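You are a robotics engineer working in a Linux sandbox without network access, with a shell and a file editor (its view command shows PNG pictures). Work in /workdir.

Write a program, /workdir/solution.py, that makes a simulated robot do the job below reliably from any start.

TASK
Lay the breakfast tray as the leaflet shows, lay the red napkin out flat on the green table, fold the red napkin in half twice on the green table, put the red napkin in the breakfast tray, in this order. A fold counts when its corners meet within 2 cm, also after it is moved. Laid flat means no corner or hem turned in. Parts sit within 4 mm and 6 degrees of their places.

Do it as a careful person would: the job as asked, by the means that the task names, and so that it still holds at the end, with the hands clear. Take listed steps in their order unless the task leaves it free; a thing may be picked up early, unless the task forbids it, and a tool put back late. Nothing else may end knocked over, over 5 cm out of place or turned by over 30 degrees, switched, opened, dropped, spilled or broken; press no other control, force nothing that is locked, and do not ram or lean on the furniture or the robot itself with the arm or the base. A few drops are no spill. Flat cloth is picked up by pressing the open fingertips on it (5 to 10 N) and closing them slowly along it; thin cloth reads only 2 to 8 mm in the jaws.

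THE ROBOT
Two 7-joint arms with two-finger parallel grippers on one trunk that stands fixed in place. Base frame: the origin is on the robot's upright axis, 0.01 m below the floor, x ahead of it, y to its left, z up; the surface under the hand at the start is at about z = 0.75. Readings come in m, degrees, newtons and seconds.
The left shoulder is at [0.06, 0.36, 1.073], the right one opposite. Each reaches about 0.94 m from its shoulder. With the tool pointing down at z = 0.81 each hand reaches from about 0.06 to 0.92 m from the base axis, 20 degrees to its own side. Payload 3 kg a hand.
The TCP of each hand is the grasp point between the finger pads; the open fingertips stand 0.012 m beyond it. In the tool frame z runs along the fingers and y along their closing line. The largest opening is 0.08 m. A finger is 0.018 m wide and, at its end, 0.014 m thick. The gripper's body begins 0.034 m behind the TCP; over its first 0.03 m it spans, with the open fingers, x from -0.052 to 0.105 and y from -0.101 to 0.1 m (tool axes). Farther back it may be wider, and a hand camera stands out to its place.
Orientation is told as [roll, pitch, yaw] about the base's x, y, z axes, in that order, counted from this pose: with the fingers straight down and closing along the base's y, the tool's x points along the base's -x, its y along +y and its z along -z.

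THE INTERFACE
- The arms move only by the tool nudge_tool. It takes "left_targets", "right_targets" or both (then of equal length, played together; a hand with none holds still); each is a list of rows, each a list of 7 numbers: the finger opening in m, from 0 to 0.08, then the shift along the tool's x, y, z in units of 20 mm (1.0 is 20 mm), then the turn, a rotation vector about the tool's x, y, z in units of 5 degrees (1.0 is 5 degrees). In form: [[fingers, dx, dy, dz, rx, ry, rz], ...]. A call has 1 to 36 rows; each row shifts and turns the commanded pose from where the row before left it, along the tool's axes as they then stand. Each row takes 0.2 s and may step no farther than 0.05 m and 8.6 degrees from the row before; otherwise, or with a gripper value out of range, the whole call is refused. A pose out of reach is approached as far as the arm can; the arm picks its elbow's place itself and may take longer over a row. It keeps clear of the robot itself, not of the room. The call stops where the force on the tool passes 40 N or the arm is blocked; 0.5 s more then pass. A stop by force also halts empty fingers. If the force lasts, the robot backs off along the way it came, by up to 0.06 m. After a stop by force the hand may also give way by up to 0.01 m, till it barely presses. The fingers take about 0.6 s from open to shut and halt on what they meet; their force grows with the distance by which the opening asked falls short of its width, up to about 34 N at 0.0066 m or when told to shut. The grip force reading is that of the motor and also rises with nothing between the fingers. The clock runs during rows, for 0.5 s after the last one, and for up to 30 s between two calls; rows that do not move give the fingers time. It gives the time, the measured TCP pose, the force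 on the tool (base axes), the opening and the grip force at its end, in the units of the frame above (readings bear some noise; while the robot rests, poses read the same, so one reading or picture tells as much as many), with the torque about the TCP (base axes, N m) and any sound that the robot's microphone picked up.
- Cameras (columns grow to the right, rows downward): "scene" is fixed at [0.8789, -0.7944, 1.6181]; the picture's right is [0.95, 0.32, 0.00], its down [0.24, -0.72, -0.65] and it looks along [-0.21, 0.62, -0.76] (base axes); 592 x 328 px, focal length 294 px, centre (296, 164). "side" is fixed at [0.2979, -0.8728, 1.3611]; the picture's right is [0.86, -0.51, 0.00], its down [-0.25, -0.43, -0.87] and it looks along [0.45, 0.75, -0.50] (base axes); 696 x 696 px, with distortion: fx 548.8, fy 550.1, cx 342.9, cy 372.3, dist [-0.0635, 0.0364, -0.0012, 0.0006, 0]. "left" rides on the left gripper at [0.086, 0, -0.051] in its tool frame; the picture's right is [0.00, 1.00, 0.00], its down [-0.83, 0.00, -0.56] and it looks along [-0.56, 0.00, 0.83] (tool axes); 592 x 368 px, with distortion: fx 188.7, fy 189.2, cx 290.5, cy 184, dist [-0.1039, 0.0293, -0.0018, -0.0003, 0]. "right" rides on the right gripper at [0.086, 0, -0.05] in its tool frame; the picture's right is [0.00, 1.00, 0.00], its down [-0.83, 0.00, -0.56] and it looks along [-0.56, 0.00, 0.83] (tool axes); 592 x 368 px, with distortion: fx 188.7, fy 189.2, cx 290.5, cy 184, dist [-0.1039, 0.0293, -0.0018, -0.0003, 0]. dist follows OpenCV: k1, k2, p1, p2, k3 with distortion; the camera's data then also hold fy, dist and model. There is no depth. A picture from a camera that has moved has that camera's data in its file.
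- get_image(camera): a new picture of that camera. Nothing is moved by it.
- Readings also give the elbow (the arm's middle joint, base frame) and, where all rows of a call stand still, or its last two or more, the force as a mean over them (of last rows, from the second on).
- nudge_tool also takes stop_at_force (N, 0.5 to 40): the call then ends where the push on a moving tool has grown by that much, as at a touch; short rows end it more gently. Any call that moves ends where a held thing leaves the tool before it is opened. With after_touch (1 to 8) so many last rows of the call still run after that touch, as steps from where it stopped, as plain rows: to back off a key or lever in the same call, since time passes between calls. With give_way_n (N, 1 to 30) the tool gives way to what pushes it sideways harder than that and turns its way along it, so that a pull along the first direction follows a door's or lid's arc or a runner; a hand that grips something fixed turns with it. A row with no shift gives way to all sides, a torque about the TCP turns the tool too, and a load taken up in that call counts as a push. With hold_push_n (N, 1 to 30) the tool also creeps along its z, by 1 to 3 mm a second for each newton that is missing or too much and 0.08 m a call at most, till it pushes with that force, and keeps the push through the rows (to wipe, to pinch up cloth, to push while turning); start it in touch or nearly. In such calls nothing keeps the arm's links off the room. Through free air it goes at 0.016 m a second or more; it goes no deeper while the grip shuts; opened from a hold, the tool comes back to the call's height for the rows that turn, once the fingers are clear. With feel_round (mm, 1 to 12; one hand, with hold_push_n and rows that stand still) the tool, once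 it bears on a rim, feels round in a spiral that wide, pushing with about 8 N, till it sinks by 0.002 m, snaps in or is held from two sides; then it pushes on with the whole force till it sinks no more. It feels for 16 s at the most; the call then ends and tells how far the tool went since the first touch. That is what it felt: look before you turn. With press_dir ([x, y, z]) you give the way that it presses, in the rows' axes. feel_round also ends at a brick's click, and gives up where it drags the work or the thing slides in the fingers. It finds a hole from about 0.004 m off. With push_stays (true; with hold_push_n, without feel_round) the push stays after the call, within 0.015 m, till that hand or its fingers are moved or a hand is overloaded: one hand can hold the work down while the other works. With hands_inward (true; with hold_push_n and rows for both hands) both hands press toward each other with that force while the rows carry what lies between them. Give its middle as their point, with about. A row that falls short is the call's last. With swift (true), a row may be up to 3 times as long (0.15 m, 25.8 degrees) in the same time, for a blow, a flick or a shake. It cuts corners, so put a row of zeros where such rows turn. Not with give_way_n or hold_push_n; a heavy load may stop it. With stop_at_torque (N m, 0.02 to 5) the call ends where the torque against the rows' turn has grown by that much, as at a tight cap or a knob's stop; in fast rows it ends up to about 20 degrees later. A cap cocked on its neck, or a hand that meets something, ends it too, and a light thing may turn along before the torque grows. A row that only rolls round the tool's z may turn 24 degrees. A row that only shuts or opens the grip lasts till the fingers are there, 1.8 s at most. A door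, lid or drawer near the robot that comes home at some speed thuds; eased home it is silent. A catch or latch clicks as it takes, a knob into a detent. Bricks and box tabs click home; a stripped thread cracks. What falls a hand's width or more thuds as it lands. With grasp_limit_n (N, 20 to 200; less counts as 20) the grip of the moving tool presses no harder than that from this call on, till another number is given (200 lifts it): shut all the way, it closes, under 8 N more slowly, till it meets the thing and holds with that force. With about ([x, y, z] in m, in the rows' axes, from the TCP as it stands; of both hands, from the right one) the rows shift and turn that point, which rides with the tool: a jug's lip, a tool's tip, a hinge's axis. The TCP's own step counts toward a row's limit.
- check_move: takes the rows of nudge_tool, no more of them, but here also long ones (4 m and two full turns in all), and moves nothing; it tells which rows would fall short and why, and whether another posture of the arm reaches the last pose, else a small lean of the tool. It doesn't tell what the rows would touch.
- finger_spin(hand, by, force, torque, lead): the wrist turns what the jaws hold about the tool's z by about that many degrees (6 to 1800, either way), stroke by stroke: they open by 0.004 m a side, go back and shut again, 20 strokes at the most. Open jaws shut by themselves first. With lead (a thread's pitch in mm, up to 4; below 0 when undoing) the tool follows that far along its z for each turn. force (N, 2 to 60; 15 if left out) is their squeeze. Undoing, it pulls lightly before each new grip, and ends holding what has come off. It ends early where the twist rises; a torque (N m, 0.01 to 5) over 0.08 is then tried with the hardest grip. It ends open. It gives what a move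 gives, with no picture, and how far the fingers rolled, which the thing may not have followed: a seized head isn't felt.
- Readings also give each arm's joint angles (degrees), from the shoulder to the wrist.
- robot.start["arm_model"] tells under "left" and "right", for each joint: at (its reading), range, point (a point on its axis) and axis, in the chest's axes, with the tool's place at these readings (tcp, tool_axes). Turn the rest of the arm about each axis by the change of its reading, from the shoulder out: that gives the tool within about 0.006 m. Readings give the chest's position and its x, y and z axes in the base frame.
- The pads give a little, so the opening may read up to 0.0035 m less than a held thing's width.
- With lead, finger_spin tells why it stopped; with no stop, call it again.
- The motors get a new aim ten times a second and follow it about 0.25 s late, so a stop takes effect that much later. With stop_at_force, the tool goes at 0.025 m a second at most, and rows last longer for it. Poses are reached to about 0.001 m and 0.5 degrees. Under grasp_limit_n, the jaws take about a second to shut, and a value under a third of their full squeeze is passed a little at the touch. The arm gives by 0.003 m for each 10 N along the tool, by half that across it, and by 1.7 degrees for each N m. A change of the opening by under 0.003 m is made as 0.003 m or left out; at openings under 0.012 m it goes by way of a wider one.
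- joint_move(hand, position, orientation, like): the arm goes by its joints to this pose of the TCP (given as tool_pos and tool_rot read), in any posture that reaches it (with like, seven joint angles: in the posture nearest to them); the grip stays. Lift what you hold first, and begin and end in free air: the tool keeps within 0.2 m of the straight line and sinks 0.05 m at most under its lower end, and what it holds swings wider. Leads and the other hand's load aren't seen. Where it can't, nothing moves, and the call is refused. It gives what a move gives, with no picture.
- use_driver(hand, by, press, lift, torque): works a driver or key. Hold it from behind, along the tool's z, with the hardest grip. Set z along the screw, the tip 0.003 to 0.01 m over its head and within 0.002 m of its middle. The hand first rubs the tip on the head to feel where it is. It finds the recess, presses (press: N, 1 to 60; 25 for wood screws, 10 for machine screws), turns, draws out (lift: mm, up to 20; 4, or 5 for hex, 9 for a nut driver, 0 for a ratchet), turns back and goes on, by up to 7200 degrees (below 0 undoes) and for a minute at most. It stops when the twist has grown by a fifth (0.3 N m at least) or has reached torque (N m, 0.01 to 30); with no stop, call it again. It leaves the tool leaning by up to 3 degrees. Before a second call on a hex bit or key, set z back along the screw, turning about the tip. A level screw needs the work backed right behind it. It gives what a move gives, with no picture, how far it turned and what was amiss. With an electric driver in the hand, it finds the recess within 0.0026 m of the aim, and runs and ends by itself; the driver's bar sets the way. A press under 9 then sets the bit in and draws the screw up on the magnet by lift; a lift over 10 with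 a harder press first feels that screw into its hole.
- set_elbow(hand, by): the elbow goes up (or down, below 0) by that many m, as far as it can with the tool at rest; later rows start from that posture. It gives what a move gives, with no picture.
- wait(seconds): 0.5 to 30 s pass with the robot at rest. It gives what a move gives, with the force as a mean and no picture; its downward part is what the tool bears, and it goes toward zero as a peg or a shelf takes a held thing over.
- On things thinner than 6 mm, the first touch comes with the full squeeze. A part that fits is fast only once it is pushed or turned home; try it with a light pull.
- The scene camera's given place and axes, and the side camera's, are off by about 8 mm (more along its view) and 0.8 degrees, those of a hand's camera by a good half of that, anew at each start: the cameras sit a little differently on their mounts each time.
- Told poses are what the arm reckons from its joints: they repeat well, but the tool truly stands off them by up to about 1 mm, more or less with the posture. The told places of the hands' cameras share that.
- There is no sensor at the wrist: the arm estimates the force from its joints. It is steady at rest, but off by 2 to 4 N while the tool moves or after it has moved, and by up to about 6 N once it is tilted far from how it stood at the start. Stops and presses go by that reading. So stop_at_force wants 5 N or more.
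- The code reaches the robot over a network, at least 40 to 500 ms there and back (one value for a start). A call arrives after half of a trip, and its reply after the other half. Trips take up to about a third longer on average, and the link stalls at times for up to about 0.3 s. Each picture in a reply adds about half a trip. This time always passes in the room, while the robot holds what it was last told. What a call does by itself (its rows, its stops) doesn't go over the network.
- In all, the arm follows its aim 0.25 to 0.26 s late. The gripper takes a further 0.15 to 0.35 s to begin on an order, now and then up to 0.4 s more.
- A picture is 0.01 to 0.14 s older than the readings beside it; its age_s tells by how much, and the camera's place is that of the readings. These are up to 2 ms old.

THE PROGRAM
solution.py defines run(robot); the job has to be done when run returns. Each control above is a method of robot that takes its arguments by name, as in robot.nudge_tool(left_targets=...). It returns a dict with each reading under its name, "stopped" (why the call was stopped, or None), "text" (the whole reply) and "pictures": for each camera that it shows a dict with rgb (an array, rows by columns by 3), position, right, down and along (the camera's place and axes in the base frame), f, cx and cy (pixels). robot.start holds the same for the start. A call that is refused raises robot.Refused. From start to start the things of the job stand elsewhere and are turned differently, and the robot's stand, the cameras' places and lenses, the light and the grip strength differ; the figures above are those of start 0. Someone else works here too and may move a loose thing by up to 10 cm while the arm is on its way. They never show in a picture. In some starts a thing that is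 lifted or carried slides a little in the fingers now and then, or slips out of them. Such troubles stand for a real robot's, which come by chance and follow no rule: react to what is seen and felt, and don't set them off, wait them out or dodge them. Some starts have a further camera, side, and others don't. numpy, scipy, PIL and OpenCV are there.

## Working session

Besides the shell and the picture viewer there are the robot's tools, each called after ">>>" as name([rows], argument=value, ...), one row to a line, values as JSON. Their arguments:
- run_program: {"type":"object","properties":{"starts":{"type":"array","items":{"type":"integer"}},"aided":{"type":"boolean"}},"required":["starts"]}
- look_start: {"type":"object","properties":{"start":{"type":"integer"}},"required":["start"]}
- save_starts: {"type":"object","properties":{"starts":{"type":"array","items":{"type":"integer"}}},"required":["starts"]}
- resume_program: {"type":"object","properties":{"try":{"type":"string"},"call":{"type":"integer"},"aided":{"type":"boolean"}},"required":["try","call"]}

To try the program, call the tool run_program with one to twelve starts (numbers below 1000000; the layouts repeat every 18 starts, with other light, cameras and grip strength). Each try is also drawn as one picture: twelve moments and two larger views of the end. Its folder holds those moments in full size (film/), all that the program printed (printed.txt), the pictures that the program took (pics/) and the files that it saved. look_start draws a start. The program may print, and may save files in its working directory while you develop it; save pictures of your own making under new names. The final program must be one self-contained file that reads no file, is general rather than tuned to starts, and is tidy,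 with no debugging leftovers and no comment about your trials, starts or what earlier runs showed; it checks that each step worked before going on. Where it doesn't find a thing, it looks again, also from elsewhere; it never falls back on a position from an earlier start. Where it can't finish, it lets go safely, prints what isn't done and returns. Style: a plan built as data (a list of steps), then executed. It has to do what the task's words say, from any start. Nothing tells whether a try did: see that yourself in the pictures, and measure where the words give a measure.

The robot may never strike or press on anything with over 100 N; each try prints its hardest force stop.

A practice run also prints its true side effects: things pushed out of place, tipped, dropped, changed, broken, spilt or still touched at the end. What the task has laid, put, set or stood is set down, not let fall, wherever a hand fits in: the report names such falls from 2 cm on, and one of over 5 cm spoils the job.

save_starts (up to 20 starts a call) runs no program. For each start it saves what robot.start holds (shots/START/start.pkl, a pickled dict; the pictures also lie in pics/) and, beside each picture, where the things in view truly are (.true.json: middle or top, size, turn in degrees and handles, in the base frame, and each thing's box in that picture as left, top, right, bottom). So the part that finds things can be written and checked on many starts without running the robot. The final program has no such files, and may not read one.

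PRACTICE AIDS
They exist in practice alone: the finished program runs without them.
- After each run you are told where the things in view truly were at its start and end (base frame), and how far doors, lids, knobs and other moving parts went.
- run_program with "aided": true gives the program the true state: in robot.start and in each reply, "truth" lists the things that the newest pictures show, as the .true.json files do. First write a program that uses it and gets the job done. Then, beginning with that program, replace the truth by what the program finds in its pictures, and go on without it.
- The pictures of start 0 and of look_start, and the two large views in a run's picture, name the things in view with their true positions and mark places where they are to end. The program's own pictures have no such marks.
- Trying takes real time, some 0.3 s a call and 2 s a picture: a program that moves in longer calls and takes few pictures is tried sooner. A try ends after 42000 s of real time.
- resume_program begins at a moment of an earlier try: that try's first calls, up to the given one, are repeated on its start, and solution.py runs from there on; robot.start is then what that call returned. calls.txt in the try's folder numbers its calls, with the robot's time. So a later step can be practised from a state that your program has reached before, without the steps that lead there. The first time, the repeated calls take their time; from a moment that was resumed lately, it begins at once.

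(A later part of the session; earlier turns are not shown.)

```bash
cd /workdir && cat src/20_shapes.py src/60_bench.py src/80_cloth.py
```

```text
# ---------------------------------------------------------------- shapes of the things

# An outline is what edges a shape shows to an eye: points, tangents (the inside lies to their
# left) and for each the change of colour on the way out; a cue of zeros stands for any change.
Outline = namedtuple("Outline", "points tangents cues")
ANY_CHANGE, BRIGHTER, GREENER = (0.0, 0.0, 0.0), (0.33, 0.33, 0.33), (-0.62, 1.0, 0.0)

FINGERTIP, PALM = 0.012, 0.0325
OPEN = 0.08
PAD_EDGES = 0.001 * np.array([
    [[9.3, 49.1, 9.2], [9.3, 38.8, 9.0]], [[9.2, 49.2, -6.0], [9.2, 49.4, 8.9]],
    [[-8.9, 40.0, -5.5], [-8.9, 49.3, -5.5]], [[-8.0, 40.1, 0.7], [-9.0, 40.0, -5.7]],
    [[-5.9, 39.8, 11.3], [-7.8, 39.8, 7.6]]])
HAND_BODY = np.vstack([box((-0.019, 0.019), (-0.104, 0.104), (-0.06, -0.034), 0.016),
                       box((-0.032, 0.032), (-0.104, 0.104), (-0.11, -0.07), 0.03),
                       box((-0.052, -0.03), (-0.02, 0.02), (-0.083, -0.043), 0.016),
                       box((0.06, 0.108), (-0.02, 0.02), (-0.085, -0.046), 0.016),
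                       box((-0.05, 0.05), (-0.06, 0.06), (-0.26, -0.14), 0.045)])
LINE_OF_SIGHT = np.linspace([0.08, 0, -0.045], [0.03, 0, 0.0], 8)

TRAY_HALF = np.array([0.158, 0.124])
TRAY_TOP, TRAY_FLOOR = 0.018, 0.006
TRAY_BED, TRAY_BED_HALF = np.array([-0.034, 0.0, TRAY_FLOOR]), 0.118
WELLS = [(0.121, 0.080, 0.0265), (0.121, 0.020, 0.0215), (0.121, -0.036, 0.0225), (0.121, -0.088, 0.0175)]


def joined(pieces):
    """One outline from (points, tangents, cue) pieces."""
    return Outline(*(np.concatenate([np.broadcast_to(piece[k], piece[0].shape) for piece in pieces])
                     for k in range(3)))


def finger_points(gap):
    """Points that fill the two fingers, in the tool's frame."""
    one = np.vstack([box((-0.009, 0.009), (0, 0.014), (-0.006, FINGERTIP)),
                     box((-0.01, 0.01), (0.01, 0.027), (-0.034, -0.022))]) + [0, gap / 2, 0]
    return np.vstack([one, one * [1, -1, 1]])


def pad_outline(eye):
    """The black pads of the fully open fingers, in the tool's frame."""
    pieces = []
    for (a, b), side in product(PAD_EDGES, (1, -1)):
        mirror = np.array([1, side, 1])
        pieces.append((np.linspace(a, b, 9)[2:-2] * mirror, unit(b - a) * mirror * side, BRIGHTER))
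    return joined(pieces)


def tray_border(eye):
    pieces = []
    for out in map(heading, (0, 90, 180, 270)):
        along = np.cross(UP, out)
        depth, half = abs(out[:2]) @ TRAY_HALF, abs(along[:2]) @ TRAY_HALF - 0.01
        middle = out * depth + UP * (0.0 if eye @ out > depth else TRAY_TOP)
        pieces.append((np.linspace(middle - along * half, middle + along * half, 32), along, GREENER))
    return joined(pieces)


def well_rims(eye):
    rims = [(circle(radius, TRAY_TOP, 28), [x, y, 0]) for x, y, radius in WELLS]
    return joined([(points + middle, tangents, BRIGHTER) for (points, tangents), middle in rims])


def tray_outline(eye):
    return joined([tray_border(eye), well_rims(eye)])


class Part:
    """A round part. Its frame has the origin at half height and z along the axis."""

    def __init__(self, name, colour, pieces, grip_height, lying, rim=True):
        """pieces: convex stretches of the profile as (radius, height) in mm; lying: (tilt, height)."""
        pieces = [0.001 * np.array(piece, float) for piece in pieces]
        self.name, self.colour, self.lying, self.rim = name, colour, lying, rim
        self.profile = np.concatenate(pieces)
        self.radius, self.height = self.profile.max(axis=0)
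        self.grip = grip_height - self.height / 2
        self.skins = [np.concatenate([circle(r, z - self.height / 2, 60)[0] for r, z in piece])
                      for piece in pieces]
        self.skin = np.concatenate(self.skins)[::5]

    def width_at(self, z):
        return 2 * np.interp(z + self.height / 2, self.profile[:, 1], self.profile[:, 0])

    def sunk(self, depth):
        """What shows of the part when it sits that deep in a hollow."""
        twin = copy(self)
        floor = [-1, -1, depth - self.height / 2]
        twin.skins, twin.skin = [np.maximum(skin, floor) for skin in self.skins], np.maximum(self.skin, floor)
        return twin

    def outline(self, eye):
        sight = unit(-eye)
        across = unit(np.cross(sight, [0.36, 0.48, 0.8]))
        plane = np.array([across, np.cross(across, sight)]).T

        def flat(points):
            return (1000 * (points - eye) @ plane / ((points - eye) @ sight)[:, None]).astype(np.float32)

        hulls = [skin[cv2.convexHull(flat(skin), returnPoints=False)[:, 0]] for skin in self.skins]
        pieces = []
        for hull in hulls:
            loop = np.vstack([hull, hull[:1]])
            run = np.r_[0, np.cumsum(norm(np.diff(flat(loop), axis=0)))]
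            at = np.interp(np.linspace(0, run[-1], 56 // len(hulls), endpoint=False), run, range(len(loop)))
            k = at.astype(int)
            points = loop[k] + (loop[k + 1] - loop[k]) * (at - k)[:, None]
            steps = np.roll(points, -1, axis=0) - np.roll(points, 1, axis=0)
            shown = np.ones(len(points), bool)
            for other in (flat(h) for h in hulls if h is not hull):
                shown &= [cv2.pointPolygonTest(other, p.tolist(), False) < 0 for p in flat(points)]
            pieces.append((points[shown], unit(steps[shown]), ANY_CHANGE))
        if self.rim and eye[2] > self.height / 2:
            pieces.append((*circle(self.profile[-1, 0], self.height / 2, 32), ANY_CHANGE))
        return joined(pieces)


EGG_PROFILE = [(21.5 * np.sin(a) * (1 + 0.125 * np.cos(a)), 28.5 * (1 - np.cos(a)))
               for a in np.linspace(0, np.pi, 31)]
GLASS = Part("juice glass", "blue", [[(25, 0), (28, 82)]], 0.066, (88, 0.0265))
CUP = Part("egg cup", "white", [[(20, 0), (20, 13), (12, 18)], [(12, 18), (20, 30), (23.5, 52)]],
           0.043, (86, 0.0217))
JAR = Part("honey jar", "gold", [[(19, 0), (21, 2), (21, 45), (20.3, 46)]], 0.036, (90, 0.021))
SHAKER = Part("salt shaker", "white", [[(16, 0), (16, 58), (10, 63), (4, 64)]], 0.046, (90, 0.016), rim=False)
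EGG = Part("egg", "white", [EGG_PROFILE], 0.0335, (92, 0.0205), rim=False)
PARTS = (GLASS, CUP, JAR, SHAKER, EGG)
EGG_IN_REST = 0.036


# ---------------------------------------------------------------- the workplace

TALL, LOW, HEAP = 0.28, 0.02, 0.07
OVER_THINGS = 0.13
STANDPOINTS = [[(0.0, 0.0, 0.34), (0.09, 0.08, 0.34)],
               [(-0.06, -0.08, 0.3), (0.12, 0.0, 0.24)],
               [(-0.05, 0.14, 0.24), (0.12, 0.15, 0.24), (0.0, -0.12, 0.34)]]


class Bench:
    """The arms, and what is known of the table and of the things on it."""

    def __init__(self, robot):
        self.robot, self.arms = robot, Arms(robot)
        self.table = self.table_half = self.tray = self.chart = self.heights = None
        self.views, self.parts, self.laid = [], {}, set()
        self.napkin, self.creases, self.last_pinches = None, np.zeros(2), []

    @property
    def top(self):
        return self.table[2, 3]

    def get_bearings(self):
        """Find the table and the tray, and calibrate the hands' cameras."""
        arms = self.arms
        if min(arms.gap.values()) < OPEN:
            arms.jaws(dict.fromkeys(HANDS, OPEN))
        first = [arms.look(hand) for hand in HANDS]
        scene = View(self.robot.get_image(camera="scene")["pictures"]["scene"])
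        self.table, self.table_half = find_table(first + [scene], 0.75)
        views = self.look_from_above()
        for pair in zip(first, views):
            calibrate_on_pads(pair)
        self.table, self.table_half = find_table(views, self.top)
        tray = find_tray(views, Chart(views, self.table, self.table_half - 0.02, 0.003))
        views += self.look_at_tray(tray)
        self.tray = calibrate_on_tray(views, tray)
        if support(views[2:], tray_outline, self.tray)[0] < 0.3:
            raise Setback("the tray could not be measured")
        self.table, self.table_half = find_table(views[:2], self.tray[2, 3])
        self.map_table(views[:2])

    def look_from_above(self, ahead=0.0, aside=0.0, height=0.34):
        x, y = min(self.table[0, 3] - 0.08, 0.56) + ahead, self.table[1, 3] + 0.02 + aside
        self.travel({hand: pose([x - (hand == "right") * max(ahead, 0), y + 0.24 * SIDE[hand], self.top + height],
                                0, 20) for hand in HANDS})
        return [self.arms.look(hand) for hand in HANDS]

    def look_at_tray(self, tray):
        views = []
        for point, yaw, lean in (([0.05, 0, 0.15], 0, 15), ([0.06, 0.05, 0.13], 60, 0)):
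            self.arms.go("right", pose(placed(tray, point), bearing(tray[:, 0]) + yaw, lean))
            views.append(self.arms.look("right"))
        return views

    def survey(self, standpoints):
        """Look over the whole table, measure the tray and chart what stands where."""
        views = [view for standpoint in standpoints for view in self.look_from_above(*standpoint)]
        if support(views, tray_border, self.tray)[0] < 0.4:
            tray = find_tray(views, Chart(views, self.table, self.table_half - 0.02, 0.003))
            tray[2, 3] = self.top
            self.note_tray(tray)
        close = self.look_at_tray(self.tray)
        for view, part in product(close, self.laid):
            view.ignore(placed(self.parts[part], part.skin))
        _, tray = best_shift(close, tray_outline, self.tray, square_of_shifts(0.006, 0.001))
        self.note_tray(refined(close, tray_outline, tray, [0.003, 0.003, 0, 0, 0, 1], (4, 2)))
        self.map_table(views)

    def note_tray(self, tray):
        for part in self.laid:
            self.parts[part] = tray @ inverse(self.tray) @ self.parts[part]
        self.tray = tray

    def map_table(self, views):
        """Chart the table: how high the tray, the leaflet and other things stand on it."""
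        self.views = views
        self.chart = chart = Chart(views, self.table, self.table_half - 0.012, 0.003)
        in_tray = placed(inverse(self.tray), chart.points)[..., :2]
        self.on_tray = (abs(in_tray) < TRAY_HALF + 0.004).all(-1)
        hollow = (abs(in_tray - TRAY_BED[:2]) < TRAY_BED_HALF).all(-1)
        hollow |= np.any([norm(in_tray - well[:2]) < 0.004 for well in WELLS], axis=0)
        self.ground = np.select([hollow, self.on_tray], [TRAY_FLOOR, TRAY_TOP])
        others = ndimage.binary_fill_holes(~chart.bare & ~chart.cloth & ~self.on_tray) & ~chart.cloth
        self.tall = others & (chart.distance_to(chart.opened(others, 0.05)) < 0.025)
        leaning = np.minimum(LOW + 3.2 * chart.cell * np.cumsum(self.tall, axis=0), TALL)
        low = chart.opened(others & chart.covered & (chart.distance_to(chart.cloth) > 0.01), 0.006)
        self.fixed = np.select([self.tall, low], [leaning, LOW], self.ground)
        self.note_heights()

    def note_heights(self, without=None):
        """Make the maps of what a hand must stay above: with a narrow and with a wide berth."""
        heights = self.fixed.astype(np.float32)
        for part, where in sorted(self.parts.items(), key=lambda item: item[0] is not without):
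            skin = placed(where, part.skin)
            apart = norm((self.chart.points - where[:3, 3])[..., :2]) - norm((skin - where[:3, 3])[:, :2]).max()
            if part is not without:
                heights[apart < 0] = skin[:, 2].max() - self.top
            elif skin[:, 2].min() < self.top + 0.003:
                heights[(apart < 0.03) & ~self.tall & ~self.on_tray] = 0
        self.heights = [cv2.dilate(heights, cv2.getStructuringElement(cv2.MORPH_ELLIPSE, (n, n))) for n in (3, 7, 13)]

    def clearance(self, points, berth=0):
        return (points[..., 2] - self.top - self.chart.read(self.heights[berth], points)).min()

    def room(self, hand, p):
        """By how much the pose is within reach and the hand's body clear of things."""
        return min(self.arms.ease(hand, p), self.clearance(placed(tool_frame(p), HAND_BODY), 1) - 0.008)

    def reaching(self, hand, point, yaw):
        """The pose at this point with the fingers down, or leaning no more than it takes to have room there."""
        upright, outward = pose(point, yaw), point - self.arms.shoulder[hand]
        if self.room(hand, upright) > 0.01:
            return upright
        poses = [pose(point, yaw, lean) for lean in sorted(range(-18, 25, 3), key=abs)]
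        if point[2] > self.top + 0.09 and norm(outward[:2]) > 0.5:
            poses += [tipped(upright, outward, tilt) for tilt in range(3, 61, 3)]
        return max(poses, key=lambda p: min(self.room(hand, p), 0.01))

    def route(self, hand, goal, height):
        """Up, across and down to the goal, in a bow toward the robot if something tall is in the way."""
        start, goal = self.arms.aim[hand], self.arms.unwound(hand, goal)
        up, over = (at_height(p, max(p[2], self.top + height)) for p in (start, goal))
        for bow in (0.0, 0.06, 0.12, 0.2):
            back = np.r_[-bow * self.table[:3, 0], 0, 0, 0]
            way = [up, 0.8 * up + 0.2 * over + back, 0.2 * up + 0.8 * over + back, over]
            passed = np.vstack([np.linspace(a, b, 8)[1:] for a, b in zip(way, way[1:])])[2:-3]
            if self.heights is None or min(self.clearance(placed(tool_frame(p), HAND_BODY), 1) for p in passed) > 0:
                break
        return way + [goal]

    def travel(self, goals, height=OVER_THINGS, speed=0.24):
        self.arms.move({hand: self.route(hand, goal, height) for hand, goal in goals.items()}, speed)

    def parked(self, hand):
        return pose([0.36, 0.54 * SIDE[hand], self.top + 0.34])

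    def send(self, hand, goal, **options):
        """Bring one hand to the goal and the other one out of its way."""
        idle = other(hand)
        if norm(self.arms.aim[idle][:2] - goal[:2]) < 0.3:
            self.travel({idle: self.parked(idle)})
        self.travel({hand: goal, idle: self.parked(idle)}, **options)


# ---------------------------------------------------------------- seeing the napkin

NAPKIN = 0.36
EDGE_STEP = 0.002
SQUARE_ENOUGH = 0.3

# A corner's sides are the directions in which the outline leaves it: onward and backward.
# Its squareness, from 0 to 1, is how much it looks like one of the napkin's own corners lying flat.
Corner = namedtuple("Corner", "point sides squareness")
# A quadrangle's corners are front left, back left, back right and front right; each side follows its corner.
Quadrangle = namedtuple("Quadrangle", "corners sides stray")


def line_through(points):
    middle = points.mean(axis=0)
    direction = np.linalg.svd(points - middle, full_matrices=False)[2][0]
    return middle, direction * np.sign(direction @ (points[-1] - points[0]))


def crossing(first, second):
    """Where two lines meet, each a point and a direction."""
    (a, along_a), (b, along_b) = first, second
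    return a + along_a * np.linalg.lstsq(np.c_[along_a, -along_b], b - a, rcond=None)[0][0]


class Sheet:
    """The napkin's outline as it shows from above."""

    def __init__(self, bench, views):
        surface = shifted(bench.table, [0, 0, 0.002, 0, 0, 0])
        self.views = views
        self.chart = chart = Chart(views, surface, bench.table_half + 0.05, 0.002)
        red = chart.opened(chart.closest["red"] & ~chart.bare, 0.002)
        blurred = chart.closest["wood"] & (chart.distance_to(chart.bare) < 0.007) & (chart.distance_to(red) < 0.007)
        found = patches(ndimage.binary_fill_holes(~chart.opened(~(red | blurred), 0.004)))
        if not found or found[0].sum() * chart.cell ** 2 < 0.05 * NAPKIN ** 2:
            raise Setback("the napkin is nowhere to be seen")
        self.mask = found[0]
        self.middle = at_height(chart.points[self.mask].mean(axis=0), bench.top)
        self.edge = self.sharpened(self.traced())
        self.depth = chart.depth_in(self.mask)
        shade = np.log(chart.rgb[..., 0] + 10)
        self.creases = abs(cv2.GaussianBlur(shade, (0, 0), 1) - cv2.GaussianBlur(shade, (0, 0), 2))
        angles = angle_between(*(np.roll(self.edge, k, axis=0) - self.edge for k in (14, -14)))
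        peaks = (angles == ndimage.minimum_filter1d(angles, 21, mode="wrap")) & (angles < 150)
        corners = [self.corner_at(k) for k in np.flatnonzero(peaks)]
        self.corners = [c for c in corners if np.cross(*c.sides)[2] > 0]

    def traced(self):
        """Evenly spaced points counter-clockwise round the mask."""
        cells = cv2.findContours(self.mask.astype(np.uint8), cv2.RETR_EXTERNAL, cv2.CHAIN_APPROX_NONE)[0][0]
        loop = ndimage.gaussian_filter1d(self.chart.point(cells[:, 0, ::-1]), 1, axis=0, mode="wrap")
        run = np.r_[0, np.cumsum(norm(np.diff(loop, axis=0)))]
        return np.array([np.interp(np.arange(0, run[-1], EDGE_STEP), run, c) for c in loop.T]).T

    def sharpened(self, edge):
        """The outline moved to where the colour is midway between the napkin's and that of the ground."""
        out = np.cross(unit(np.roll(edge, -2, axis=0) - np.roll(edge, 2, axis=0)), UP)
        across = edge[:, None] + out[:, None] * np.linspace(-0.0075, 0.0075, 16)[:, None]
        r, g, _ = sample(self.chart.rgb, self.chart.cells(across)[..., ::-1]).T
        redness = (r - g) / (r + g + 10)
        share = np.clip((redness - redness[-1] + 0.005) / (abs(redness[0] - redness[-1]) + 0.01), 0, 1)
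        return edge + out * 0.016 * (share.mean(axis=0)[:, None] - 0.5)

    def corner_at(self, k):
        """The corner at this point of the outline, judged near its tip and, as that may be bent, farther off."""
        near = (norm(self.chart.points - self.edge[k]) < 0.08) & (self.depth > 0.009)
        roughness = max(np.percentile(self.creases[near], 95) - 0.015, 0) if near.any() else 0.1
        readings = []
        for first, last, trust in ((4, 24, 1.0), (18, 42, 0.75)):
            runs = [self.edge[(k + way * np.arange(first, last)) % len(self.edge)] for way in (1, -1)]
            lines = [line_through(run) for run in runs]
            meeting, sides = crossing(*lines), np.array([along for _, along in lines])
            waviness = max(norm(np.cross(run - middle, along)).max() for run, (middle, along) in zip(runs, lines))
            flaws = [(angle_between(*sides) - 90) / 18, norm(meeting - self.edge[k]) / (first * EDGE_STEP),
                     waviness / 0.006, roughness / 0.025]
            squareness = trust * np.exp(-norm(flaws) ** 2)
            if squareness > SQUARE_ENOUGH or not readings:
                readings.append(Corner(meeting if squareness > SQUARE_ENOUGH else self.edge[k], sides, squareness))
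        return max(readings, key=lambda corner: corner.squareness)

    def quadrangle(self, facing):
        """The four-sided figure closest to the outline, with its front about toward this heading."""
        rough, _ = self.chart.rectangle(self.mask)
        rough = level_frame(rough[:3, 3], wrapped(bearing(rough[:, 0]), facing, 90))
        tips = (placed(inverse(rough), self.edge) @ np.array([heading(a) for a in (45, 135, 225, 315)]).T).argmax(axis=0)
        starts, ends, strays = [], [], []
        for first, last in zip(tips, np.roll(tips, -1)):
            side = np.roll(self.edge, -first, axis=0)[8:max((last - first) % len(self.edge) - 8, 12)]
            middle, along = line_through(side)
            out = np.cross(along, UP)
            offsets = (side - middle) @ out
            starts.append((middle + out * np.median(offsets[:20]), along))
            ends.append((middle + out * np.median(offsets[-20:]), along))
            strays.append(abs(offsets).max())
        corners = np.array([crossing(starts[k], ends[k - 1]) for k in range(4)])
        return Quadrangle(corners, norm(np.roll(corners, -1, axis=0) - corners),
                          max(*strays, *cdist(corners, self.edge).min(axis=1)))

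    def pinch_site(self, point, yaw, gap):
        """The place nearest to the point where both open fingertips stand on the cloth, or None."""
        sites = point + square_of_shifts(0.09, 0.002)
        depths = [self.chart.read(self.depth, sites + side * (gap / 2 + 0.007) * heading(yaw + 90))
                  for side in (-1, 0, 1)]
        sites = sites[np.min(depths, axis=0) > 0.011]
        return sites[norm(sites - point).argmin()] if len(sites) else None


def is_rectangle(quadrangle, length, width, tolerance):
    return quadrangle.stray < tolerance and abs(quadrangle.sides - [length, width] * 2).max() < 1.5 * tolerance


def look_at_napkin(bench):
    """Look down from both sides on where the napkin was last; if it isn't there, find it and look again."""
    arms = bench.arms
    arms.gap.update(dict.fromkeys(HANDS, OPEN))
    yaw = bearing(bench.table[:, 0])
    for _ in range(3):
        if bench.napkin is None:
            views = [view for standpoint in STANDPOINTS[0] for view in bench.look_from_above(*standpoint)]
            bench.napkin = Sheet(bench, views).middle
        expected, bench.napkin = bench.napkin, None
        above = np.r_[np.clip(expected[:2], (0.4, -0.13), (0.66, 0.16)), bench.top + 0.36]
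        bench.travel({hand: bench.reaching(hand, above + 0.19 * side * heading(yaw + 90), yaw - 90 * side)
                      for hand, side in SIDE.items()})
        sheet = Sheet(bench, [arms.look(hand) for hand in HANDS])
        bench.napkin = sheet.middle
        if norm(sheet.middle - expected) < 0.12:
            return sheet
    raise Setback("the napkin does not stay where it is")
```

```bash
cd /workdir && cat src/70_parts.py
```

```text
# ---------------------------------------------------------------- laying the tray

# A hold is a way to have a part in the fingers; its slant is the hand's lean against the part's axis.
Hold = namedtuple("Hold", "cost pose")
Transfer = namedtuple("Transfer", "cost hand take give goal")
SLANTS = range(-140, 160, 5)
EGG_IN_CUP = 0.038
HOVER = 0.075
SLACK, SNUG = 0.02, 0.009
LIKELY = 0.2


def is_upright(where):
    return where[2, 2] > 0.7


def grip_point(part, where):
    return placed(where, [0, 0, part.grip])


def places_to_search(bench, on_tray_too):
    """Patches of ground round whatever looks neither like the table, the napkin nor the tray."""
    chart = bench.chart
    things = chart.closest["foreign"] & (chart.distance_to(bench.tall | bench.on_tray) > 0.008)
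    if on_tray_too:
        things |= bench.on_tray & ~chart.closest["wood"] & ~chart.closest["red"]
    free = np.all([norm((chart.points - bench.parts[part][:3, 3])[..., :2]) > 0.034 for part in bench.laid], axis=0)
    ground = chart.points + UP * bench.ground[..., None]
    places = [ground[free & (chart.distance_to(patch) < 0.018)] for patch in patches(chart.opened(things, 0.007))]
    return [spots for spots in places if len(spots)][:12]


def locate(bench, part):
    """Find the part: from further standpoints, lying down and on the tray if need be."""
    loose = [p for p in PARTS if p not in bench.laid]
    for standpoints, least in zip(STANDPOINTS, (0.29, 0.25, LIKELY)):
        bench.survey(standpoints)
        for anywhere in (False, True):
            found = find_parts(bench.views, places_to_search(bench, anywhere), loose, least, anywhere)
            bench.parts = {**{p: bench.parts[p] for p in bench.laid}, **found}
            if part in found and (anywhere or len(found) == len(loose)):
                return
    raise Setback(f"the {part.name} is nowhere to be seen")


def hold_cost(bench, hand, part, where, p, slack):
    """How awkward it is to have the part in the fingers in this pose; None if it can't be done."""
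    ease = min(bench.arms.ease(hand, p), bench.arms.ease(hand, raised(p, HOVER)))
    if ease < 0:
        return None
    tool, chart = tool_frame(p), bench.chart
    body = placed(tool, HAND_BODY) - 0.004 * UP
    tips = placed(tool, np.vstack([finger_points(2 * part.radius + s) for s in (0, slack)]))
    whole = np.vstack([body, tips])
    if bench.clearance(whole) < 0.0005 or placed(inverse(tool) @ where, part.skin)[:, 2].min() < -PALM:
        return None
    return (sum(bench.clearance(whole, berth) < 0.0005 for berth in (1, 2))
            + 2 * (bench.clearance(placed(tool, LINE_OF_SIGHT)) < 0)
            + 100 * max(0.006 - bench.clearance(body), 0) + 30 * max(0.03 - ease, 0)
            + 6 * chart.read(chart.cloth, tips).mean() ** 0.5
            + 2 * (chart.read(chart.cloth, body) * (body[:, 2] < bench.top + HEAP)).mean() ** 0.5
            + abs(p[4]) / 25 + abs(p[5] - MIDDLE_YAW[hand] / 2) / 300)


def holds(bench, hand, part, where, slants, slack):
    """For each of the slants, the best pose in which the hand fits round the part in this frame."""
    if is_upright(where):
        sides = [(yaw, 0.0) for yaw in bearing(bench.tray[:, 0]) + np.arange(0, 360, 15)]
    else:
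        sides = [(bearing(where[:, 2]), part.lying[0]), (bearing(where[:, 2]) + 180, -part.lying[0])]
    best = {}
    for (yaw, tilt), slant in product(sides, slants):
        if -50 <= slant + tilt <= 65:
            p = bench.arms.unwound(hand, pose(grip_point(part, where), yaw, slant + tilt))
            cost = hold_cost(bench, hand, part, where, p, slack)
            if cost is not None and (slant not in best or cost < best[slant].cost):
                best[slant] = Hold(cost, p)
    return best


def cheapest(hand, takes, gives, goal):
    return min((Transfer(takes[s].cost + gives[s].cost, hand, takes[s].pose, gives[s].pose, goal)
                for s in takes if s in gives), key=lambda transfer: transfer.cost, default=None)


def free_spots(bench, part):
    """Bare places on the table that both hands reach, the roomiest first."""
    chart = bench.chart
    taken = np.pad(((bench.heights[0] > 0) | chart.cloth)[1:-1, 1:-1], 1, constant_values=True)
    room, points = chart.distance_to(taken)[::6, ::6], chart.points[::6, ::6]
    roomy = room > part.radius + 0.015
    merits = [min(r, 0.09, *(2 * bench.arms.ease(hand, pose(p + UP * 0.04)) for hand in HANDS))
              - 0.02 * norm(p - bench.tray[:3, 3]) for r, p in zip(room[roomy], points[roomy])]
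    spots = []
    for p in points[roomy][np.argsort(merits)[::-1]]:
        if all(norm(p - q) > 0.05 for q in spots):
            spots.append(p)
    return spots[:10]


def relays(bench, part, takes, stops, finals):
    """Transfers to those of the stops from which the part can be brought on into one of the final holds."""
    for stop in stops:
        onward = [cheapest(hand, holds(bench, hand, part, stop, finals[hand], SLACK), finals[hand], None)
                  for hand in HANDS]
        for hand in HANDS if any(onward) else ():
            slants = sorted(takes[hand], key=lambda s: takes[hand][s].cost)
            if is_upright(stop) == is_upright(bench.parts[part]):
                slants = slants[:4]
            first = cheapest(hand, takes[hand], holds(bench, hand, part, stop, slants, SLACK), stop)
            if first:
                yield first._replace(cost=first.cost + min(t.cost for t in onward if t) + 1)


def plan_transfer(bench, part, goal):
    """The next move of the part: to the goal, or else to a spot from which it can be taken on."""
    bench.note_heights(without=part)
    takes = {hand: holds(bench, hand, part, bench.parts[part], SLANTS, SLACK) for hand in HANDS}
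    finals = {hand: holds(bench, hand, part, goal, SLANTS if part is EGG else [0], SNUG) for hand in HANDS}
    options = list(filter(None, (cheapest(hand, takes[hand], finals[hand], goal) for hand in HANDS)))
    if not any(option.cost < (9 if part is EGG else 4) for option in options):
        spots = free_spots(bench, part)
        standing = [on_surface(part, spot) for spot in spots]
        lying = [on_surface(part, spot, direction) for spot in spots for direction in range(0, 360, 30)]
        options += relays(bench, part, takes, lying if part is EGG else standing, finals)
        if standing and not options:
            stood_up = {hand: holds(bench, hand, part, standing[0], SLANTS, SLACK) for hand in HANDS}
            options += relays(bench, part, takes, lying, stood_up)
    if not options:
        raise Setback(f"no hand can take the {part.name} where it is")
    return min(options, key=lambda transfer: transfer.cost)


def close_in(bench, hand, part, take):
    """Hover over the part till it is seen to stay where it is expected; gives the pose to take it in."""
    arms = bench.arms
    planned = bench.parts[part]
    arms.gap[hand] = 2 * part.radius + SLACK
    bench.send(hand, raised(take, HOVER))
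    for looks in range(4):
        view, before = arms.look(hand), bench.parts[part]
        _, where = best_shift([view], part.outline, before, square_of_shifts(0.015, 0.001))
        where = refined([view], part.outline, where, [0.004, 0.004, 0, 0, 0, 0 if is_upright(where) else 20], (3, 2, 2))
        if likeness([view], part, where) < LIKELY or norm(where[:3, 3] - planned[:3, 3]) > 0.014:
            raise Setback(f"the {part.name} is no longer where it was")
        bench.parts[part] = where
        if looks and norm(where[:3, 3] - before[:3, 3]) < 0.002:
            turn = 0 if is_upright(where) else wrapped(bearing(where[:, 2]) - bearing(planned[:, 2]))
            return pose(grip_point(part, where), take[5] + turn, take[4])
    raise Setback(f"the {part.name} does not keep still")


def pick_up(bench, hand, part, take):
    """Grip the part; gives its frame in the tool's."""
    arms = bench.arms
    take = close_in(bench, hand, part, take)
    where = bench.parts[part]
    arms.go(hand, at_height(take, placed(where, part.skin)[:, 2].max() + FINGERTIP + 0.006))
    if arms.touch(hand, take, 9, 0.025):
        raise Setback(f"the hand met something on its way down to the {part.name}")
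    arms.jaws({hand: 0.0}, grasp_limit_n=GENTLE)
    if abs(arms.opening(hand) - part.width_at(part.grip) + 0.001) > 0.005:
        raise Setback(f"the fingers did not close on the {part.name}")
    view = arms.look(hand)
    across = view.tool[:3, 1]
    where = shifted(where, np.r_[across * ((view.tool[:3, 3] - grip_point(part, where)) @ across), 0, 0, 0])
    _, where = best_shift([view], part.outline, where, square_of_shifts(0.005, 0.0005))
    where = refined([view], part.outline, where, [0.002, 0.002, 0, 0, 0, 0 if is_upright(where) else 2])
    return inverse(view.tool) @ where


def check_hold(bench, hand, part, held, view):
    """The part's frame in the tool's, measured anew if it has slid in the fingers."""
    if bench.arms.opening(hand) < 0.015:
        raise Setback(f"the {part.name} slipped out of the fingers")
    tool = view.tool
    slides = square_of_shifts(0.012, 0.001)[:, [0, 2, 1]] @ tool[:3, :3].T
    _, where = best_shift([view], part.outline, tool @ held, slides)
    where = refined([view], part.outline, where, [0.003] * 3 + [0 if part is EGG else 4] * 3, (6, 4, 2))
    gain = support([view], part.outline, where)[0] - support([view], part.outline, tool @ held)[0]
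    return inverse(tool) @ where if gain > 0.15 else held


def pose_to_put(near, held, goal):
    """The tool pose closest to near that has the held part on the goal's axis, at its place."""
    axis = (tool_frame(near) @ held)[:3, 2]
    turn = unit(np.cross(axis, goal[:3, 2])) * angle_between(axis, goal[:3, 2])
    rotation = shifted(tool_frame(near), np.r_[0, 0, 0, turn])[:3, :3]
    return tool_pose(frame(rotation, goal[:3, 3] - rotation @ held[:3, 3]))


def carry(bench, transfer, part, above):
    """Lift the gripped part and bring it to that far above its goal."""
    arms, hand, height = bench.arms, transfer.hand, 0.1 + part.height / 2 + part.grip
    bench.parts.pop(part, None)
    arms.go(hand, at_height(arms.aim[hand], bench.top + height), speed=0.08)
    bench.travel({hand: raised(transfer.give, above)}, height, 0.2)


def let_go(bench, hand, part):
    arms = bench.arms
    arms.jaws({hand: 2 * part.radius + SNUG}, rows=3)
    arms.go(hand, raised(arms.aim[hand], HOVER), speed=0.08)


def set_aside(bench, transfer, part, held):
    """Set the held part down on the table."""
    arms, hand = bench.arms, transfer.hand
    carry(bench, transfer, part, 0.03)
    give = pose_to_put(transfer.give, check_hold(bench, hand, part, held, arms.look(hand)), transfer.goal)
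    arms.go(hand, raised(give, 0.006), speed=0.08)
    arms.touch(hand, raised(give, -0.006), 5, 0.008)
    let_go(bench, hand, part)
    bench.parts[part] = transfer.goal


def seat(bench, part, place):
    """The frame that the part is to have: in the well of that number, or in that other part."""
    if isinstance(place, Part):
        return level_frame(bench.parts[place][:3, 3] + UP * EGG_IN_CUP)
    return on_surface(part, placed(bench.tray, [*WELLS[place][:2], TRAY_FLOOR]))


def seat_depth(part):
    return (CUP.height + EGG.height) / 2 - EGG_IN_CUP if part is EGG else TRAY_TOP - TRAY_FLOOR


def check_tray(bench, view, part, where):
    """Make sure that the tray has not been moved, by what shows of it past this part and the laid ones."""
    for screen, its_frame in [(part, where)] + [(p, bench.parts[p]) for p in bench.laid]:
        view.ignore(placed(its_frame, screen.skin))
    on_edges, shown = view.support(tray_outline, bench.tray, square_of_shifts(0.002, 0.001))
    if shown.min() > 0.15 and on_edges.max() < 0.33 * shown.min():
        raise Setback("the tray is no longer where it was")


def insert(bench, transfer, part, held, place):
    """Lower the held part into its place, feeling round a little if it lands on the rim."""
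    arms, hand = bench.arms, transfer.hand
    depth = seat_depth(part)
    carry(bench, transfer, part, depth + 0.025)
    nudges = [np.zeros(3)] + [r * heading(a) for r in (0.0017, 0.0035) for a in range(0, 360, 60)]
    for tries, nudge in enumerate(nudges):
        if tries % 3 == 0:
            view = arms.look(hand)
            held = check_hold(bench, hand, part, held, view)
            check_tray(bench, view, part, view.tool @ held)
        give = pose_to_put(transfer.give, held, seat(bench, part, place)) + np.r_[nudge, 0, 0, 0]
        arms.go(hand, at_height(give, arms.aim[hand][2]), raised(give, depth + 0.004), speed=0.05)
        arms.touch(hand, raised(give, -0.006), 6, 0.01)
        if arms.measured(hand)[2] < give[2] + 0.006:
            return let_go(bench, hand, part)
        arms.go(hand, raised(give, depth + 0.012), speed=0.05)
    raise Setback(f"the {part.name} does not go into its place")


def seen_in_seat(bench, part, place, hand):
    """The frame in which the part shows in its place. An egg may sit askew, so it is viewed from the side."""
    arms = bench.arms
    views, top = [arms.look(hand)], part.sunk(seat_depth(part))
    goal = seat(bench, part, place)
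    for yaw in (0, 80) if part is EGG else ():
        yaw += bearing(bench.tray[:, 0])
        arms.go(hand, pose(goal[:3, 3] + 0.07 * UP - 0.015 * heading(yaw), yaw, -20))
        views.append(arms.look(hand))
    _, where = best_shift(views, top.outline, goal, square_of_shifts(0.008, 0.001))
    spread = [0.003, 0.003, 0.003, 10, 10, 0] if part is EGG else [0.003, 0.003, 0, 0, 0, 0]
    where = refined(views, top.outline, where, spread, (5, 3, 2))
    if likeness(views, top, where) < LIKELY or norm(where[:2, 3] - goal[:2, 3]) > (0.008 if part is EGG else 0.004):
        raise Setback(f"the {part.name} does not sit in its place")
    return where


def lay_part(bench, part, place):
    """Put the part in its place on the tray, by way of a spot on the table if need be."""
    locate(bench, part)
    for _ in range(5):
        origin, goal = bench.parts[part], seat(bench, part, place)
        transfer = plan_transfer(bench, part, goal)
        held = pick_up(bench, transfer.hand, part, transfer.take)
        try:
            if transfer.goal is not goal:
                set_aside(bench, transfer, part, held)
                continue
            insert(bench, transfer, part, held, place)
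        except Setback:
            if bench.arms.is_gripping(transfer.hand):
                set_aside(bench, transfer._replace(give=transfer.take, goal=origin), part, held)
            raise
        bench.parts[part] = seen_in_seat(bench, part, place, transfer.hand)
        if angle_between(bench.parts[part][:3, 2], UP) < 4:
            return bench.laid.add(part)
    raise Setback(f"the {part.name} does not sit straight")
```

```bash
cd /workdir && cat src/30_view.py src/40_world.py
```

```text
# ---------------------------------------------------------------- pictures

class Mount:
    """Where a hand's camera is said to sit in the tool's frame, and how far off that it is."""

    def __init__(self, told):
        self.told, self.error = told, np.zeros(6)


def camera_frame(picture):
    axes = np.array([picture["right"], picture["down"], picture["along"]], float).T
    return frame(Rotation.from_matrix(axes).as_matrix(), picture["position"])


def sample(image, pixels):
    """The image's values at these (column, row) places, interpolated."""
    flat = np.clip(pixels, -9, 9999).astype(np.float32).reshape(-1, 2)
    grid = np.resize(flat, (len(flat) // 512 + 1, 512, 2))
    values = cv2.remap(image, grid, None, cv2.INTER_LINEAR, borderMode=cv2.BORDER_REPLICATE)
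    return values.reshape(-1, *image.shape[2:])[:len(flat)].reshape(pixels.shape[:-1] + image.shape[2:])


class View:
    """One picture with its camera, its edges and its colours."""

    def __init__(self, picture, mount=None, gap=OPEN):
        self.rgb = np.asarray(picture["rgb"], np.float32)
        self.told, self.mount, self.gap = camera_frame(picture), mount, gap
        self.focal = np.array([picture["f"], picture.get("fy", picture["f"])], float)
        self.centre = np.array([picture["cx"], picture["cy"]], float) - 0.5
        self.dist = np.array(picture.get("dist", np.zeros(5)), float)
        self.find_edges()
        self.find_colours()
        self.settle()

    def find_edges(self):
        r, g, b = cv2.split(np.log(cv2.GaussianBlur(self.rgb, (0, 0), 0.8) + 15))
        tones = cv2.merge([(r + g + b) / 3, 2 * (r - g), 2 * (b - g)])
        self.slopes = [cv2.Sobel(tones, cv2.CV_32F, dx, 1 - dx, scale=0.125) for dx in (1, 0)]

    def find_colours(self):
        """A mask for each colour. Tints are counted from the table's green, which takes out the cast."""
        r, g, b = cv2.split(np.log(cv2.GaussianBlur(self.rgb, (0, 0), 0.7) + 4))
        table = (g - r > 0.1) & (g - b > 0.15)
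        usual = [np.median(c[table]) for c in (r - g, b - g)] if table.sum() > 500 else [-0.24, -0.3]
        red, blue = r - g - np.float32(usual[0]), b - g - np.float32(usual[1])
        green = (red < 0.2) & (abs(blue) < 0.19) & (red + blue < 0.28)
        levels = np.clip(100 + 500 * red * green, 0, 255).astype(np.uint8)
        redder = red - (cv2.medianBlur(levels, 61) - 100.0) / 500 > 0.09
        cloth = (red > 0.5) & (blue > 0.14 - 0.6 * np.maximum(red - 0.8, 0))
        masks = {"green": green, "red": cloth,
                 "foreign": (redder | ~green) & ~cloth,
                 "blue": (blue > 0.15) & (red < blue - 0.05),
                 "gold": (red > 0.2) & (blue < -0.4),
                 "wood": (red > 0.45) & (blue < 0.14) & ~cloth,
                 "white": redder & (red < 0.6) & (blue > -0.15) & (blue < red + 0.05) | (g > np.log(250))}
        self.masks = {name: mask.astype(np.float32) for name, mask in masks.items()}

    def settle(self):
        """Take up the mount's present error: place the camera and mask the hand in its picture."""
        self.frame = self.told
        self.clear = np.zeros(self.rgb.shape[:2], np.float32)
        self.clear[3:-3, 3:-3] = 1
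        if self.mount:
            self.frame = self.told @ shifted(np.eye(4), self.mount.error)
            self.tool = self.told @ inverse(self.mount.told)
            half = self.gap / 2
            pad = box((-0.0095, 0.0095), (half, half + 0.014), (-0.007, FINGERTIP))
            shank = np.vstack([box((-0.01, 0.01), (half + 0.008, half + 0.016), (-0.007, -0.005)),
                               box((-0.011, 0.011), (half + 0.004, half + 0.028), (-0.04, -0.028))])
            shapes = [points * [1, side, 1] for points in (pad, shank) for side in (1, -1)]
            shapes += [box((-0.014, 0.014), (y, y + 0.02), (-0.06, -0.034)) for y in np.arange(-0.11, 0.1, 0.02)]
            for points in shapes:
                self.ignore(placed(self.tool, points))
        self.eye = self.frame[:3, 3]

    def ignore(self, points):
        """Mask what lies behind the convex thing that these points span."""
        hull = cv2.convexHull(np.round(self.project(points)).astype(np.int32))
        cv2.fillConvexPoly(self.clear, hull, 0)
        cv2.polylines(self.clear, [hull], True, 0, 4)

    def pixels(self, points):
        """Where points given in the camera's own frame show."""
        depth = np.maximum(points[..., 2], 1e-3)
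        x, y = points[..., 0] / depth, points[..., 1] / depth
        k1, k2, p1, p2, k3 = self.dist
        r = np.minimum(x * x + y * y, 9.0)
        scale = 1 + r * (k1 + r * (k2 + r * k3))
        return np.stack([x * scale + 2 * p1 * x * y + p2 * (r + 2 * x * x),
                         y * scale + 2 * p2 * x * y + p1 * (r + 2 * y * y)], -1) * self.focal + self.centre

    def project(self, points):
        return self.pixels(placed(inverse(self.frame), points))

    def shows(self, pixels):
        return sample(self.clear, pixels) > 0.99

    def colours(self, points):
        """For each colour, which of the points show in it; under "seen", which show at all."""
        pixels = self.project(points)
        seen = self.shows(pixels)
        return {"seen": seen, **{name: seen & (sample(mask, pixels) > 0.5) for name, mask in self.masks.items()}}

    def trace(self, points, tangents):
        """Pixels and outward normals of an outline given in the camera's frame."""
        pixels = self.pixels(points)
        along = unit(self.pixels(points + 0.0005 * tangents) - pixels)
        return pixels, np.stack([-along[..., 1], along[..., 0]], -1)

    def support(self, shape, where, shifts=np.zeros((1, 3))):
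        """How much of the shape's outline lies on edges, and how much of it shows, for each shift."""
        outline = shape(placed(inverse(where), self.eye))
        to_camera = inverse(self.frame)
        points = placed(to_camera, placed(where, outline.points) + shifts[:, None])
        pixels, out = self.trace(points, outline.tangents @ (to_camera @ where)[:3, :3].T)
        gx, gy = (sample(slope, pixels) for slope in self.slopes)
        across = norm(gx * out[..., :1] + gy * out[..., 1:])
        along = norm(gx * out[..., 1:] - gy * out[..., :1])
        shown = self.shows(pixels) & (sample(self.masks["red"], pixels - 2.5 * out) < 0.5)
        strength = np.maximum(across - 2 * along, 0) / (across + 0.04)
        return (strength * shown).mean(axis=1), shown.mean(axis=1)

    def match(self, outline, to_camera, reach):
        """The strongest edge within reach pixels of each outline point: place, normal and weight."""
        pixels, out = self.trace(placed(to_camera, outline.points), outline.tangents @ to_camera[:3, :3].T)
        steps = np.arange(-reach - 3, reach + 3.01, 0.5)
        line = pixels[:, None] + out[:, None] * steps[:, None]
        sideways = out[:, None, ::-1] * [1, -1]
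        profile = np.mean([sample(self.rgb, line + k * sideways) for k in (-1.5, -0.5, 0.5, 1.5)], axis=0)
        slope, relative = (2 * ndimage.gaussian_filter1d(p, 1.5, axis=1, order=1)[:, 5:-5]
                           for p in (profile, 80 * np.log(profile + 25)))
        strength = np.where(outline.cues.any(axis=1)[:, None], np.sum(slope * outline.cues[:, None], -1),
                            norm(relative))
        rows, k = np.arange(len(pixels)), strength[:, 1:-1].argmax(axis=1) + 1
        before, peak, after = (strength[rows, k + i] for i in (-1, 0, 1))
        found = (peak > np.maximum(before, after)) & (peak > 1.5)
        offset = steps[5:-5][k] + found * 0.25 * (before - after) / np.minimum(before - 2 * peak + after, -1e-6)
        return pixels + out * offset[:, None], out, found * np.minimum(peak / 6, 1)


def support(views, shape, where, shifts=np.zeros((1, 3))):
    """The share of the shape's outline that lies on edges in these views, for each shift."""
    on_edges, shown = np.sum([view.support(shape, where, shifts) for view in views], axis=0)
    return on_edges / np.maximum(shown, 0.6)


def fit(terms, spread, reaches):
    """The numbers, each about its spread from zero, that bring outlines onto the pictures' edges.

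    A term is (view, shape, to_camera), where to_camera(numbers) is the shape's frame in the camera's.
    """
    spread = np.asarray(spread, float)
    numbers = np.zeros(len(spread))
    for reach in reaches:
        matches = []
        for view, shape, to_camera in terms:
            where = to_camera(numbers * spread)
            outline = shape(inverse(where)[:3, 3])
            edges, out, weight = view.match(outline, where, reach)
            use = (weight > 0) & (view.shows(edges) | (shape is pad_outline))
            matches.append((view, to_camera, outline.points[use], edges[use], out[use] * weight[use, None]))
        soft = max(reach / 6, 0.5)

        def misses(x):
            miss = np.concatenate([np.sum((view.pixels(placed(to_camera(x * spread), points)) - edges) * out, 1)
                                   for view, to_camera, points, edges, out in matches])
            return np.r_[np.sign(miss) * soft * np.sqrt(np.log1p((miss / soft) ** 2)), x]

        numbers = least_squares(misses, numbers, ftol=1e-4, xtol=1e-4, max_nfev=15).x
    return numbers * spread


def refined(views, shape, where, spread, reaches=(3, 2)):
    """The frame near where in which the shape fits the views best."""
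    terms = [(view, shape, lambda x, back=inverse(view.frame): back @ shifted(where, x)) for view in views]
    return shifted(where, fit(terms, spread, reaches))


# ---------------------------------------------------------------- finding things

class Chart:
    """A level grid of cells with, for each colour, the number of views that show it there."""

    def __init__(self, views, where, half, cell):
        self.frame, self.half, self.cell = where, np.asarray(half, float), cell
        cells = np.indices(np.round(2 * self.half / cell).astype(int) + 1)
        self.points = self.point(np.moveaxis(cells, 0, -1))
        colours = [view.colours(self.points) for view in views]
        self.count = {name: np.sum([c[name] for c in colours], axis=0) for name in colours[0]}
        self.bare = self.count["green"] > 0
        self.covered = ~self.bare & (self.count["seen"] > 0)
        nearest = np.argmin([np.where(c["seen"], norm(self.points - view.eye), np.inf)
                             for c, view in zip(colours, views)], axis=0)
        self.closest = {name: np.choose(nearest, [c[name] for c in colours]) for name in colours[0]}
        self.rgb = np.choose(nearest[..., None], [sample(view.rgb, view.project(self.points)) for view in views])
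        self.cloth = self.covered & (2 * self.count["red"] > self.count["seen"])

    def point(self, cells):
        flat = np.asarray(cells, float) * self.cell - self.half
        return placed(self.frame, np.concatenate([flat, np.zeros_like(flat[..., :1])], -1))

    def cells(self, points):
        return (placed(inverse(self.frame), points)[..., :2] + self.half) / self.cell

    def read(self, layer, points, outside=0):
        cells = np.round(self.cells(points)).astype(int)
        inside = np.clip(cells, 0, np.array(layer.shape) - 1)
        return np.where((inside == cells).all(-1), layer[inside[..., 0], inside[..., 1]], outside)

    def distance_to(self, mask):
        return ndimage.distance_transform_edt(~mask) * self.cell if mask.any() else np.ones(mask.shape)

    def depth_in(self, mask):
        """How far each cell lies inside the mask; below zero, outside."""
        return self.distance_to(~mask) - self.distance_to(mask)

    def opened(self, mask, radius):
        """The mask without whatever is narrower than twice the radius."""
        return mask & (self.distance_to(self.distance_to(~mask) > radius) <= radius + self.cell)

    def rectangle(self, mask):
        """The smallest rectangle round the mask: its frame, x along the short side, and half sizes."""
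        corners = self.point(cv2.boxPoints(cv2.minAreaRect(np.argwhere(mask).astype(np.float32))))
        short, long = sorted(np.diff(corners[:3], axis=0), key=norm)
        return level_frame(corners.mean(axis=0), wrapped(bearing(short), 0, 180)), norm([short, long]) / 2


def patches(mask):
    """The connected patches of a mask, the largest first."""
    labels, _ = ndimage.label(mask)
    sizes = np.bincount(labels.ravel())[1:]
    return [labels == k + 1 for k in np.argsort(-sizes)[:24]]


def square_of_shifts(reach, step):
    ticks = np.arange(-reach, reach + step / 2, step)
    return np.array(list(product(ticks, ticks, [0.0])))


def best_shift(views, shape, where, shifts):
    scores = support(views, shape, where, shifts)
    return scores.max(), shifted(where, np.r_[shifts[scores.argmax()], 0, 0, 0])


MOUNT_SPREAD = [0.006] * 3 + [0.5] * 3


def pad_term(view, error):
    return view, pad_outline, lambda x: inverse(view.mount.told @ shifted(np.eye(4), error(x)))


def calibrate_on_pads(views):
    """Find how far a hand's camera sits off its told place from where it shows the open fingers."""
    mount, outline = views[0].mount, pad_outline(None)
    errors = box(*[(-0.016, 0.016)] * 3, 0.0013)
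    back = inverse(mount.told)
    pixels, out = views[0].trace(placed(back, outline.points) - errors[:, None], outline.tangents @ back[:3, :3].T)
    light = np.log(np.max([view.rgb.mean(axis=2) for view in views], axis=0) + 10)
    contrast = np.minimum(sample(light, pixels + 2.5 * out) - sample(light, pixels - 2.5 * out), 0.5)
    rough = np.r_[errors[contrast.mean(axis=1).argmax()], 0, 0, 0]
    mount.error = rough + fit([pad_term(view, lambda x: rough + x) for view in views], MOUNT_SPREAD, (4, 2))
    for view in views:
        view.settle()


def calibrate_on_tray(views, tray):
    """Refine both cameras' mounts and the tray's frame together; gives the latter."""
    mounts = list({id(view.mount): view.mount for view in views}.values())
    terms = []
    for view in views:
        def error(x, mount=view.mount):
            return mount.error + x[6:].reshape(-1, 6)[mounts.index(mount)]

        def to_camera(x, view=view, error=error):
            return inverse(view.told @ shifted(np.eye(4), error(x))) @ shifted(tray, x)

        terms += [pad_term(view, error), (view, tray_outline, to_camera)]
    found = fit(terms, [0.01, 0.01, 0.01, 0, 0, 2] + MOUNT_SPREAD * len(mounts), (5, 2.5))
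    for mount, change in zip(mounts, found[6:].reshape(-1, 6)):
        mount.error = mount.error + change
    for view in views:
        view.settle()
    return shifted(tray, found)


def find_table(views, height):
    """The green table's frame and half sizes."""
    chart = Chart(views, level_frame([0.7, 0, height]), (0.7, 1.0), 0.005)
    green = patches(chart.opened(2 * chart.count["green"] > chart.count["seen"], 0.012))
    if not green or green[0].sum() * chart.cell ** 2 < 0.1:
        raise Setback("the green table is not in view")
    return chart.rectangle(green[0])


def find_tray(views, chart):
    """The tray's frame: on the table under its middle, x toward the wells."""
    found = patches(chart.opened(chart.covered & ~chart.cloth, 0.03))
    if not found:
        raise Setback("the tray is not in view")
    crosswise, _ = chart.rectangle(max(found, key=lambda patch: (chart.count["wood"][patch] > 0).sum()))
    shifts = np.vstack([square_of_shifts(0.018, 0.003) + UP * z for z in np.arange(-0.03, 0.031, 0.01)])
    _, tray = max((best_shift(views, tray_border, crosswise @ level_frame([0, 0, 0], 90 + turn), shifts)
                   for turn in (-2, 0, 2)), key=lambda result: result[0])
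    tray = refined(views, tray_border, tray, [0.02, 0.02, 0.02, 0, 0, 3], (6, 3))
    tray = max((tray, tray @ level_frame([0, 0, 0], 180)), key=lambda f: support(views, well_rims, f)[0])
    if support(views, tray_border, tray)[0] < 0.3:
        raise Setback("the tray is not in view")
    return tray


def on_surface(part, point, direction=None):
    """The frame of a part that stands on this point or, given its top's direction, lies there."""
    if direction is None:
        return level_frame(point + UP * part.height / 2)
    return level_frame(point + UP * part.lying[1], direction, part.lying[0])


def likeness(views, part, where):
    """How well edges and colour agree with the part being in this frame, from 0 to 1."""
    colours = [view.colours(placed(where, 0.7 * part.skin)) for view in views]
    seen = sum((c["seen"] & ~c["red"]).sum() for c in colours)
    share = sum(c[part.colour].sum() for c in colours) / max(seen, 0.3 * len(part.skin))
    return support(views, part.outline, where)[0] * min(1.0, 0.3 + 2 * share)


def is_propped(views, egg):
    """Whether there is a rest, and not the bare table, round the foot of an upright egg."""
    colours = [view.colours(placed(egg, circle(0.025, 0.014 - EGG_IN_REST, 24)[0])) for view in views]
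    return np.mean([c["green"] for c in colours]) < 0.15


def best_lie(views, part, spots, fallen=False):
    """The likeliest frame of the part with its middle over one of the spots, and its likeness."""
    middle = spots.mean(axis=0)
    lies = [level_frame(middle + UP * EGG_IN_REST) if part is EGG else on_surface(part, middle)]
    if part is EGG or fallen:
        lies += [on_surface(part, middle, direction) for direction in range(0, 360, 20)]
    tried = [best_shift(views, part.outline, lie, spots - middle) for lie in lies]
    results = []
    for _, where in tried[:1] + sorted(tried[1:], key=lambda result: -result[0])[:2]:
        where = refined(views, part.outline, where, [0.004, 0.004, 0, 0, 0, 20], (3, 2, 2))
        if part is not EGG or where[2, 2] < 0.5 or is_propped(views, where):
            results.append((likeness(views, part, where) * (1 if part is EGG or where[2, 2] > 0.5 else 0.8), where))
    return max(results, key=lambda result: result[0])


def find_parts(views, places, parts, least, fallen):
    """The frames of those of the parts that show at these places, each a set of points of the ground."""
    guesses = [(*best_lie(views, part, spots, fallen), part) for part, spots in product(parts, places)]
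    frames = {}
    for score, where, part in sorted(guesses, key=lambda guess: -guess[0]):
        if score > least and part not in frames and all(norm(f[:2, 3] - where[:2, 3]) > 0.032
                                                        for f in frames.values()):
            frames[part] = where
    return frames
```

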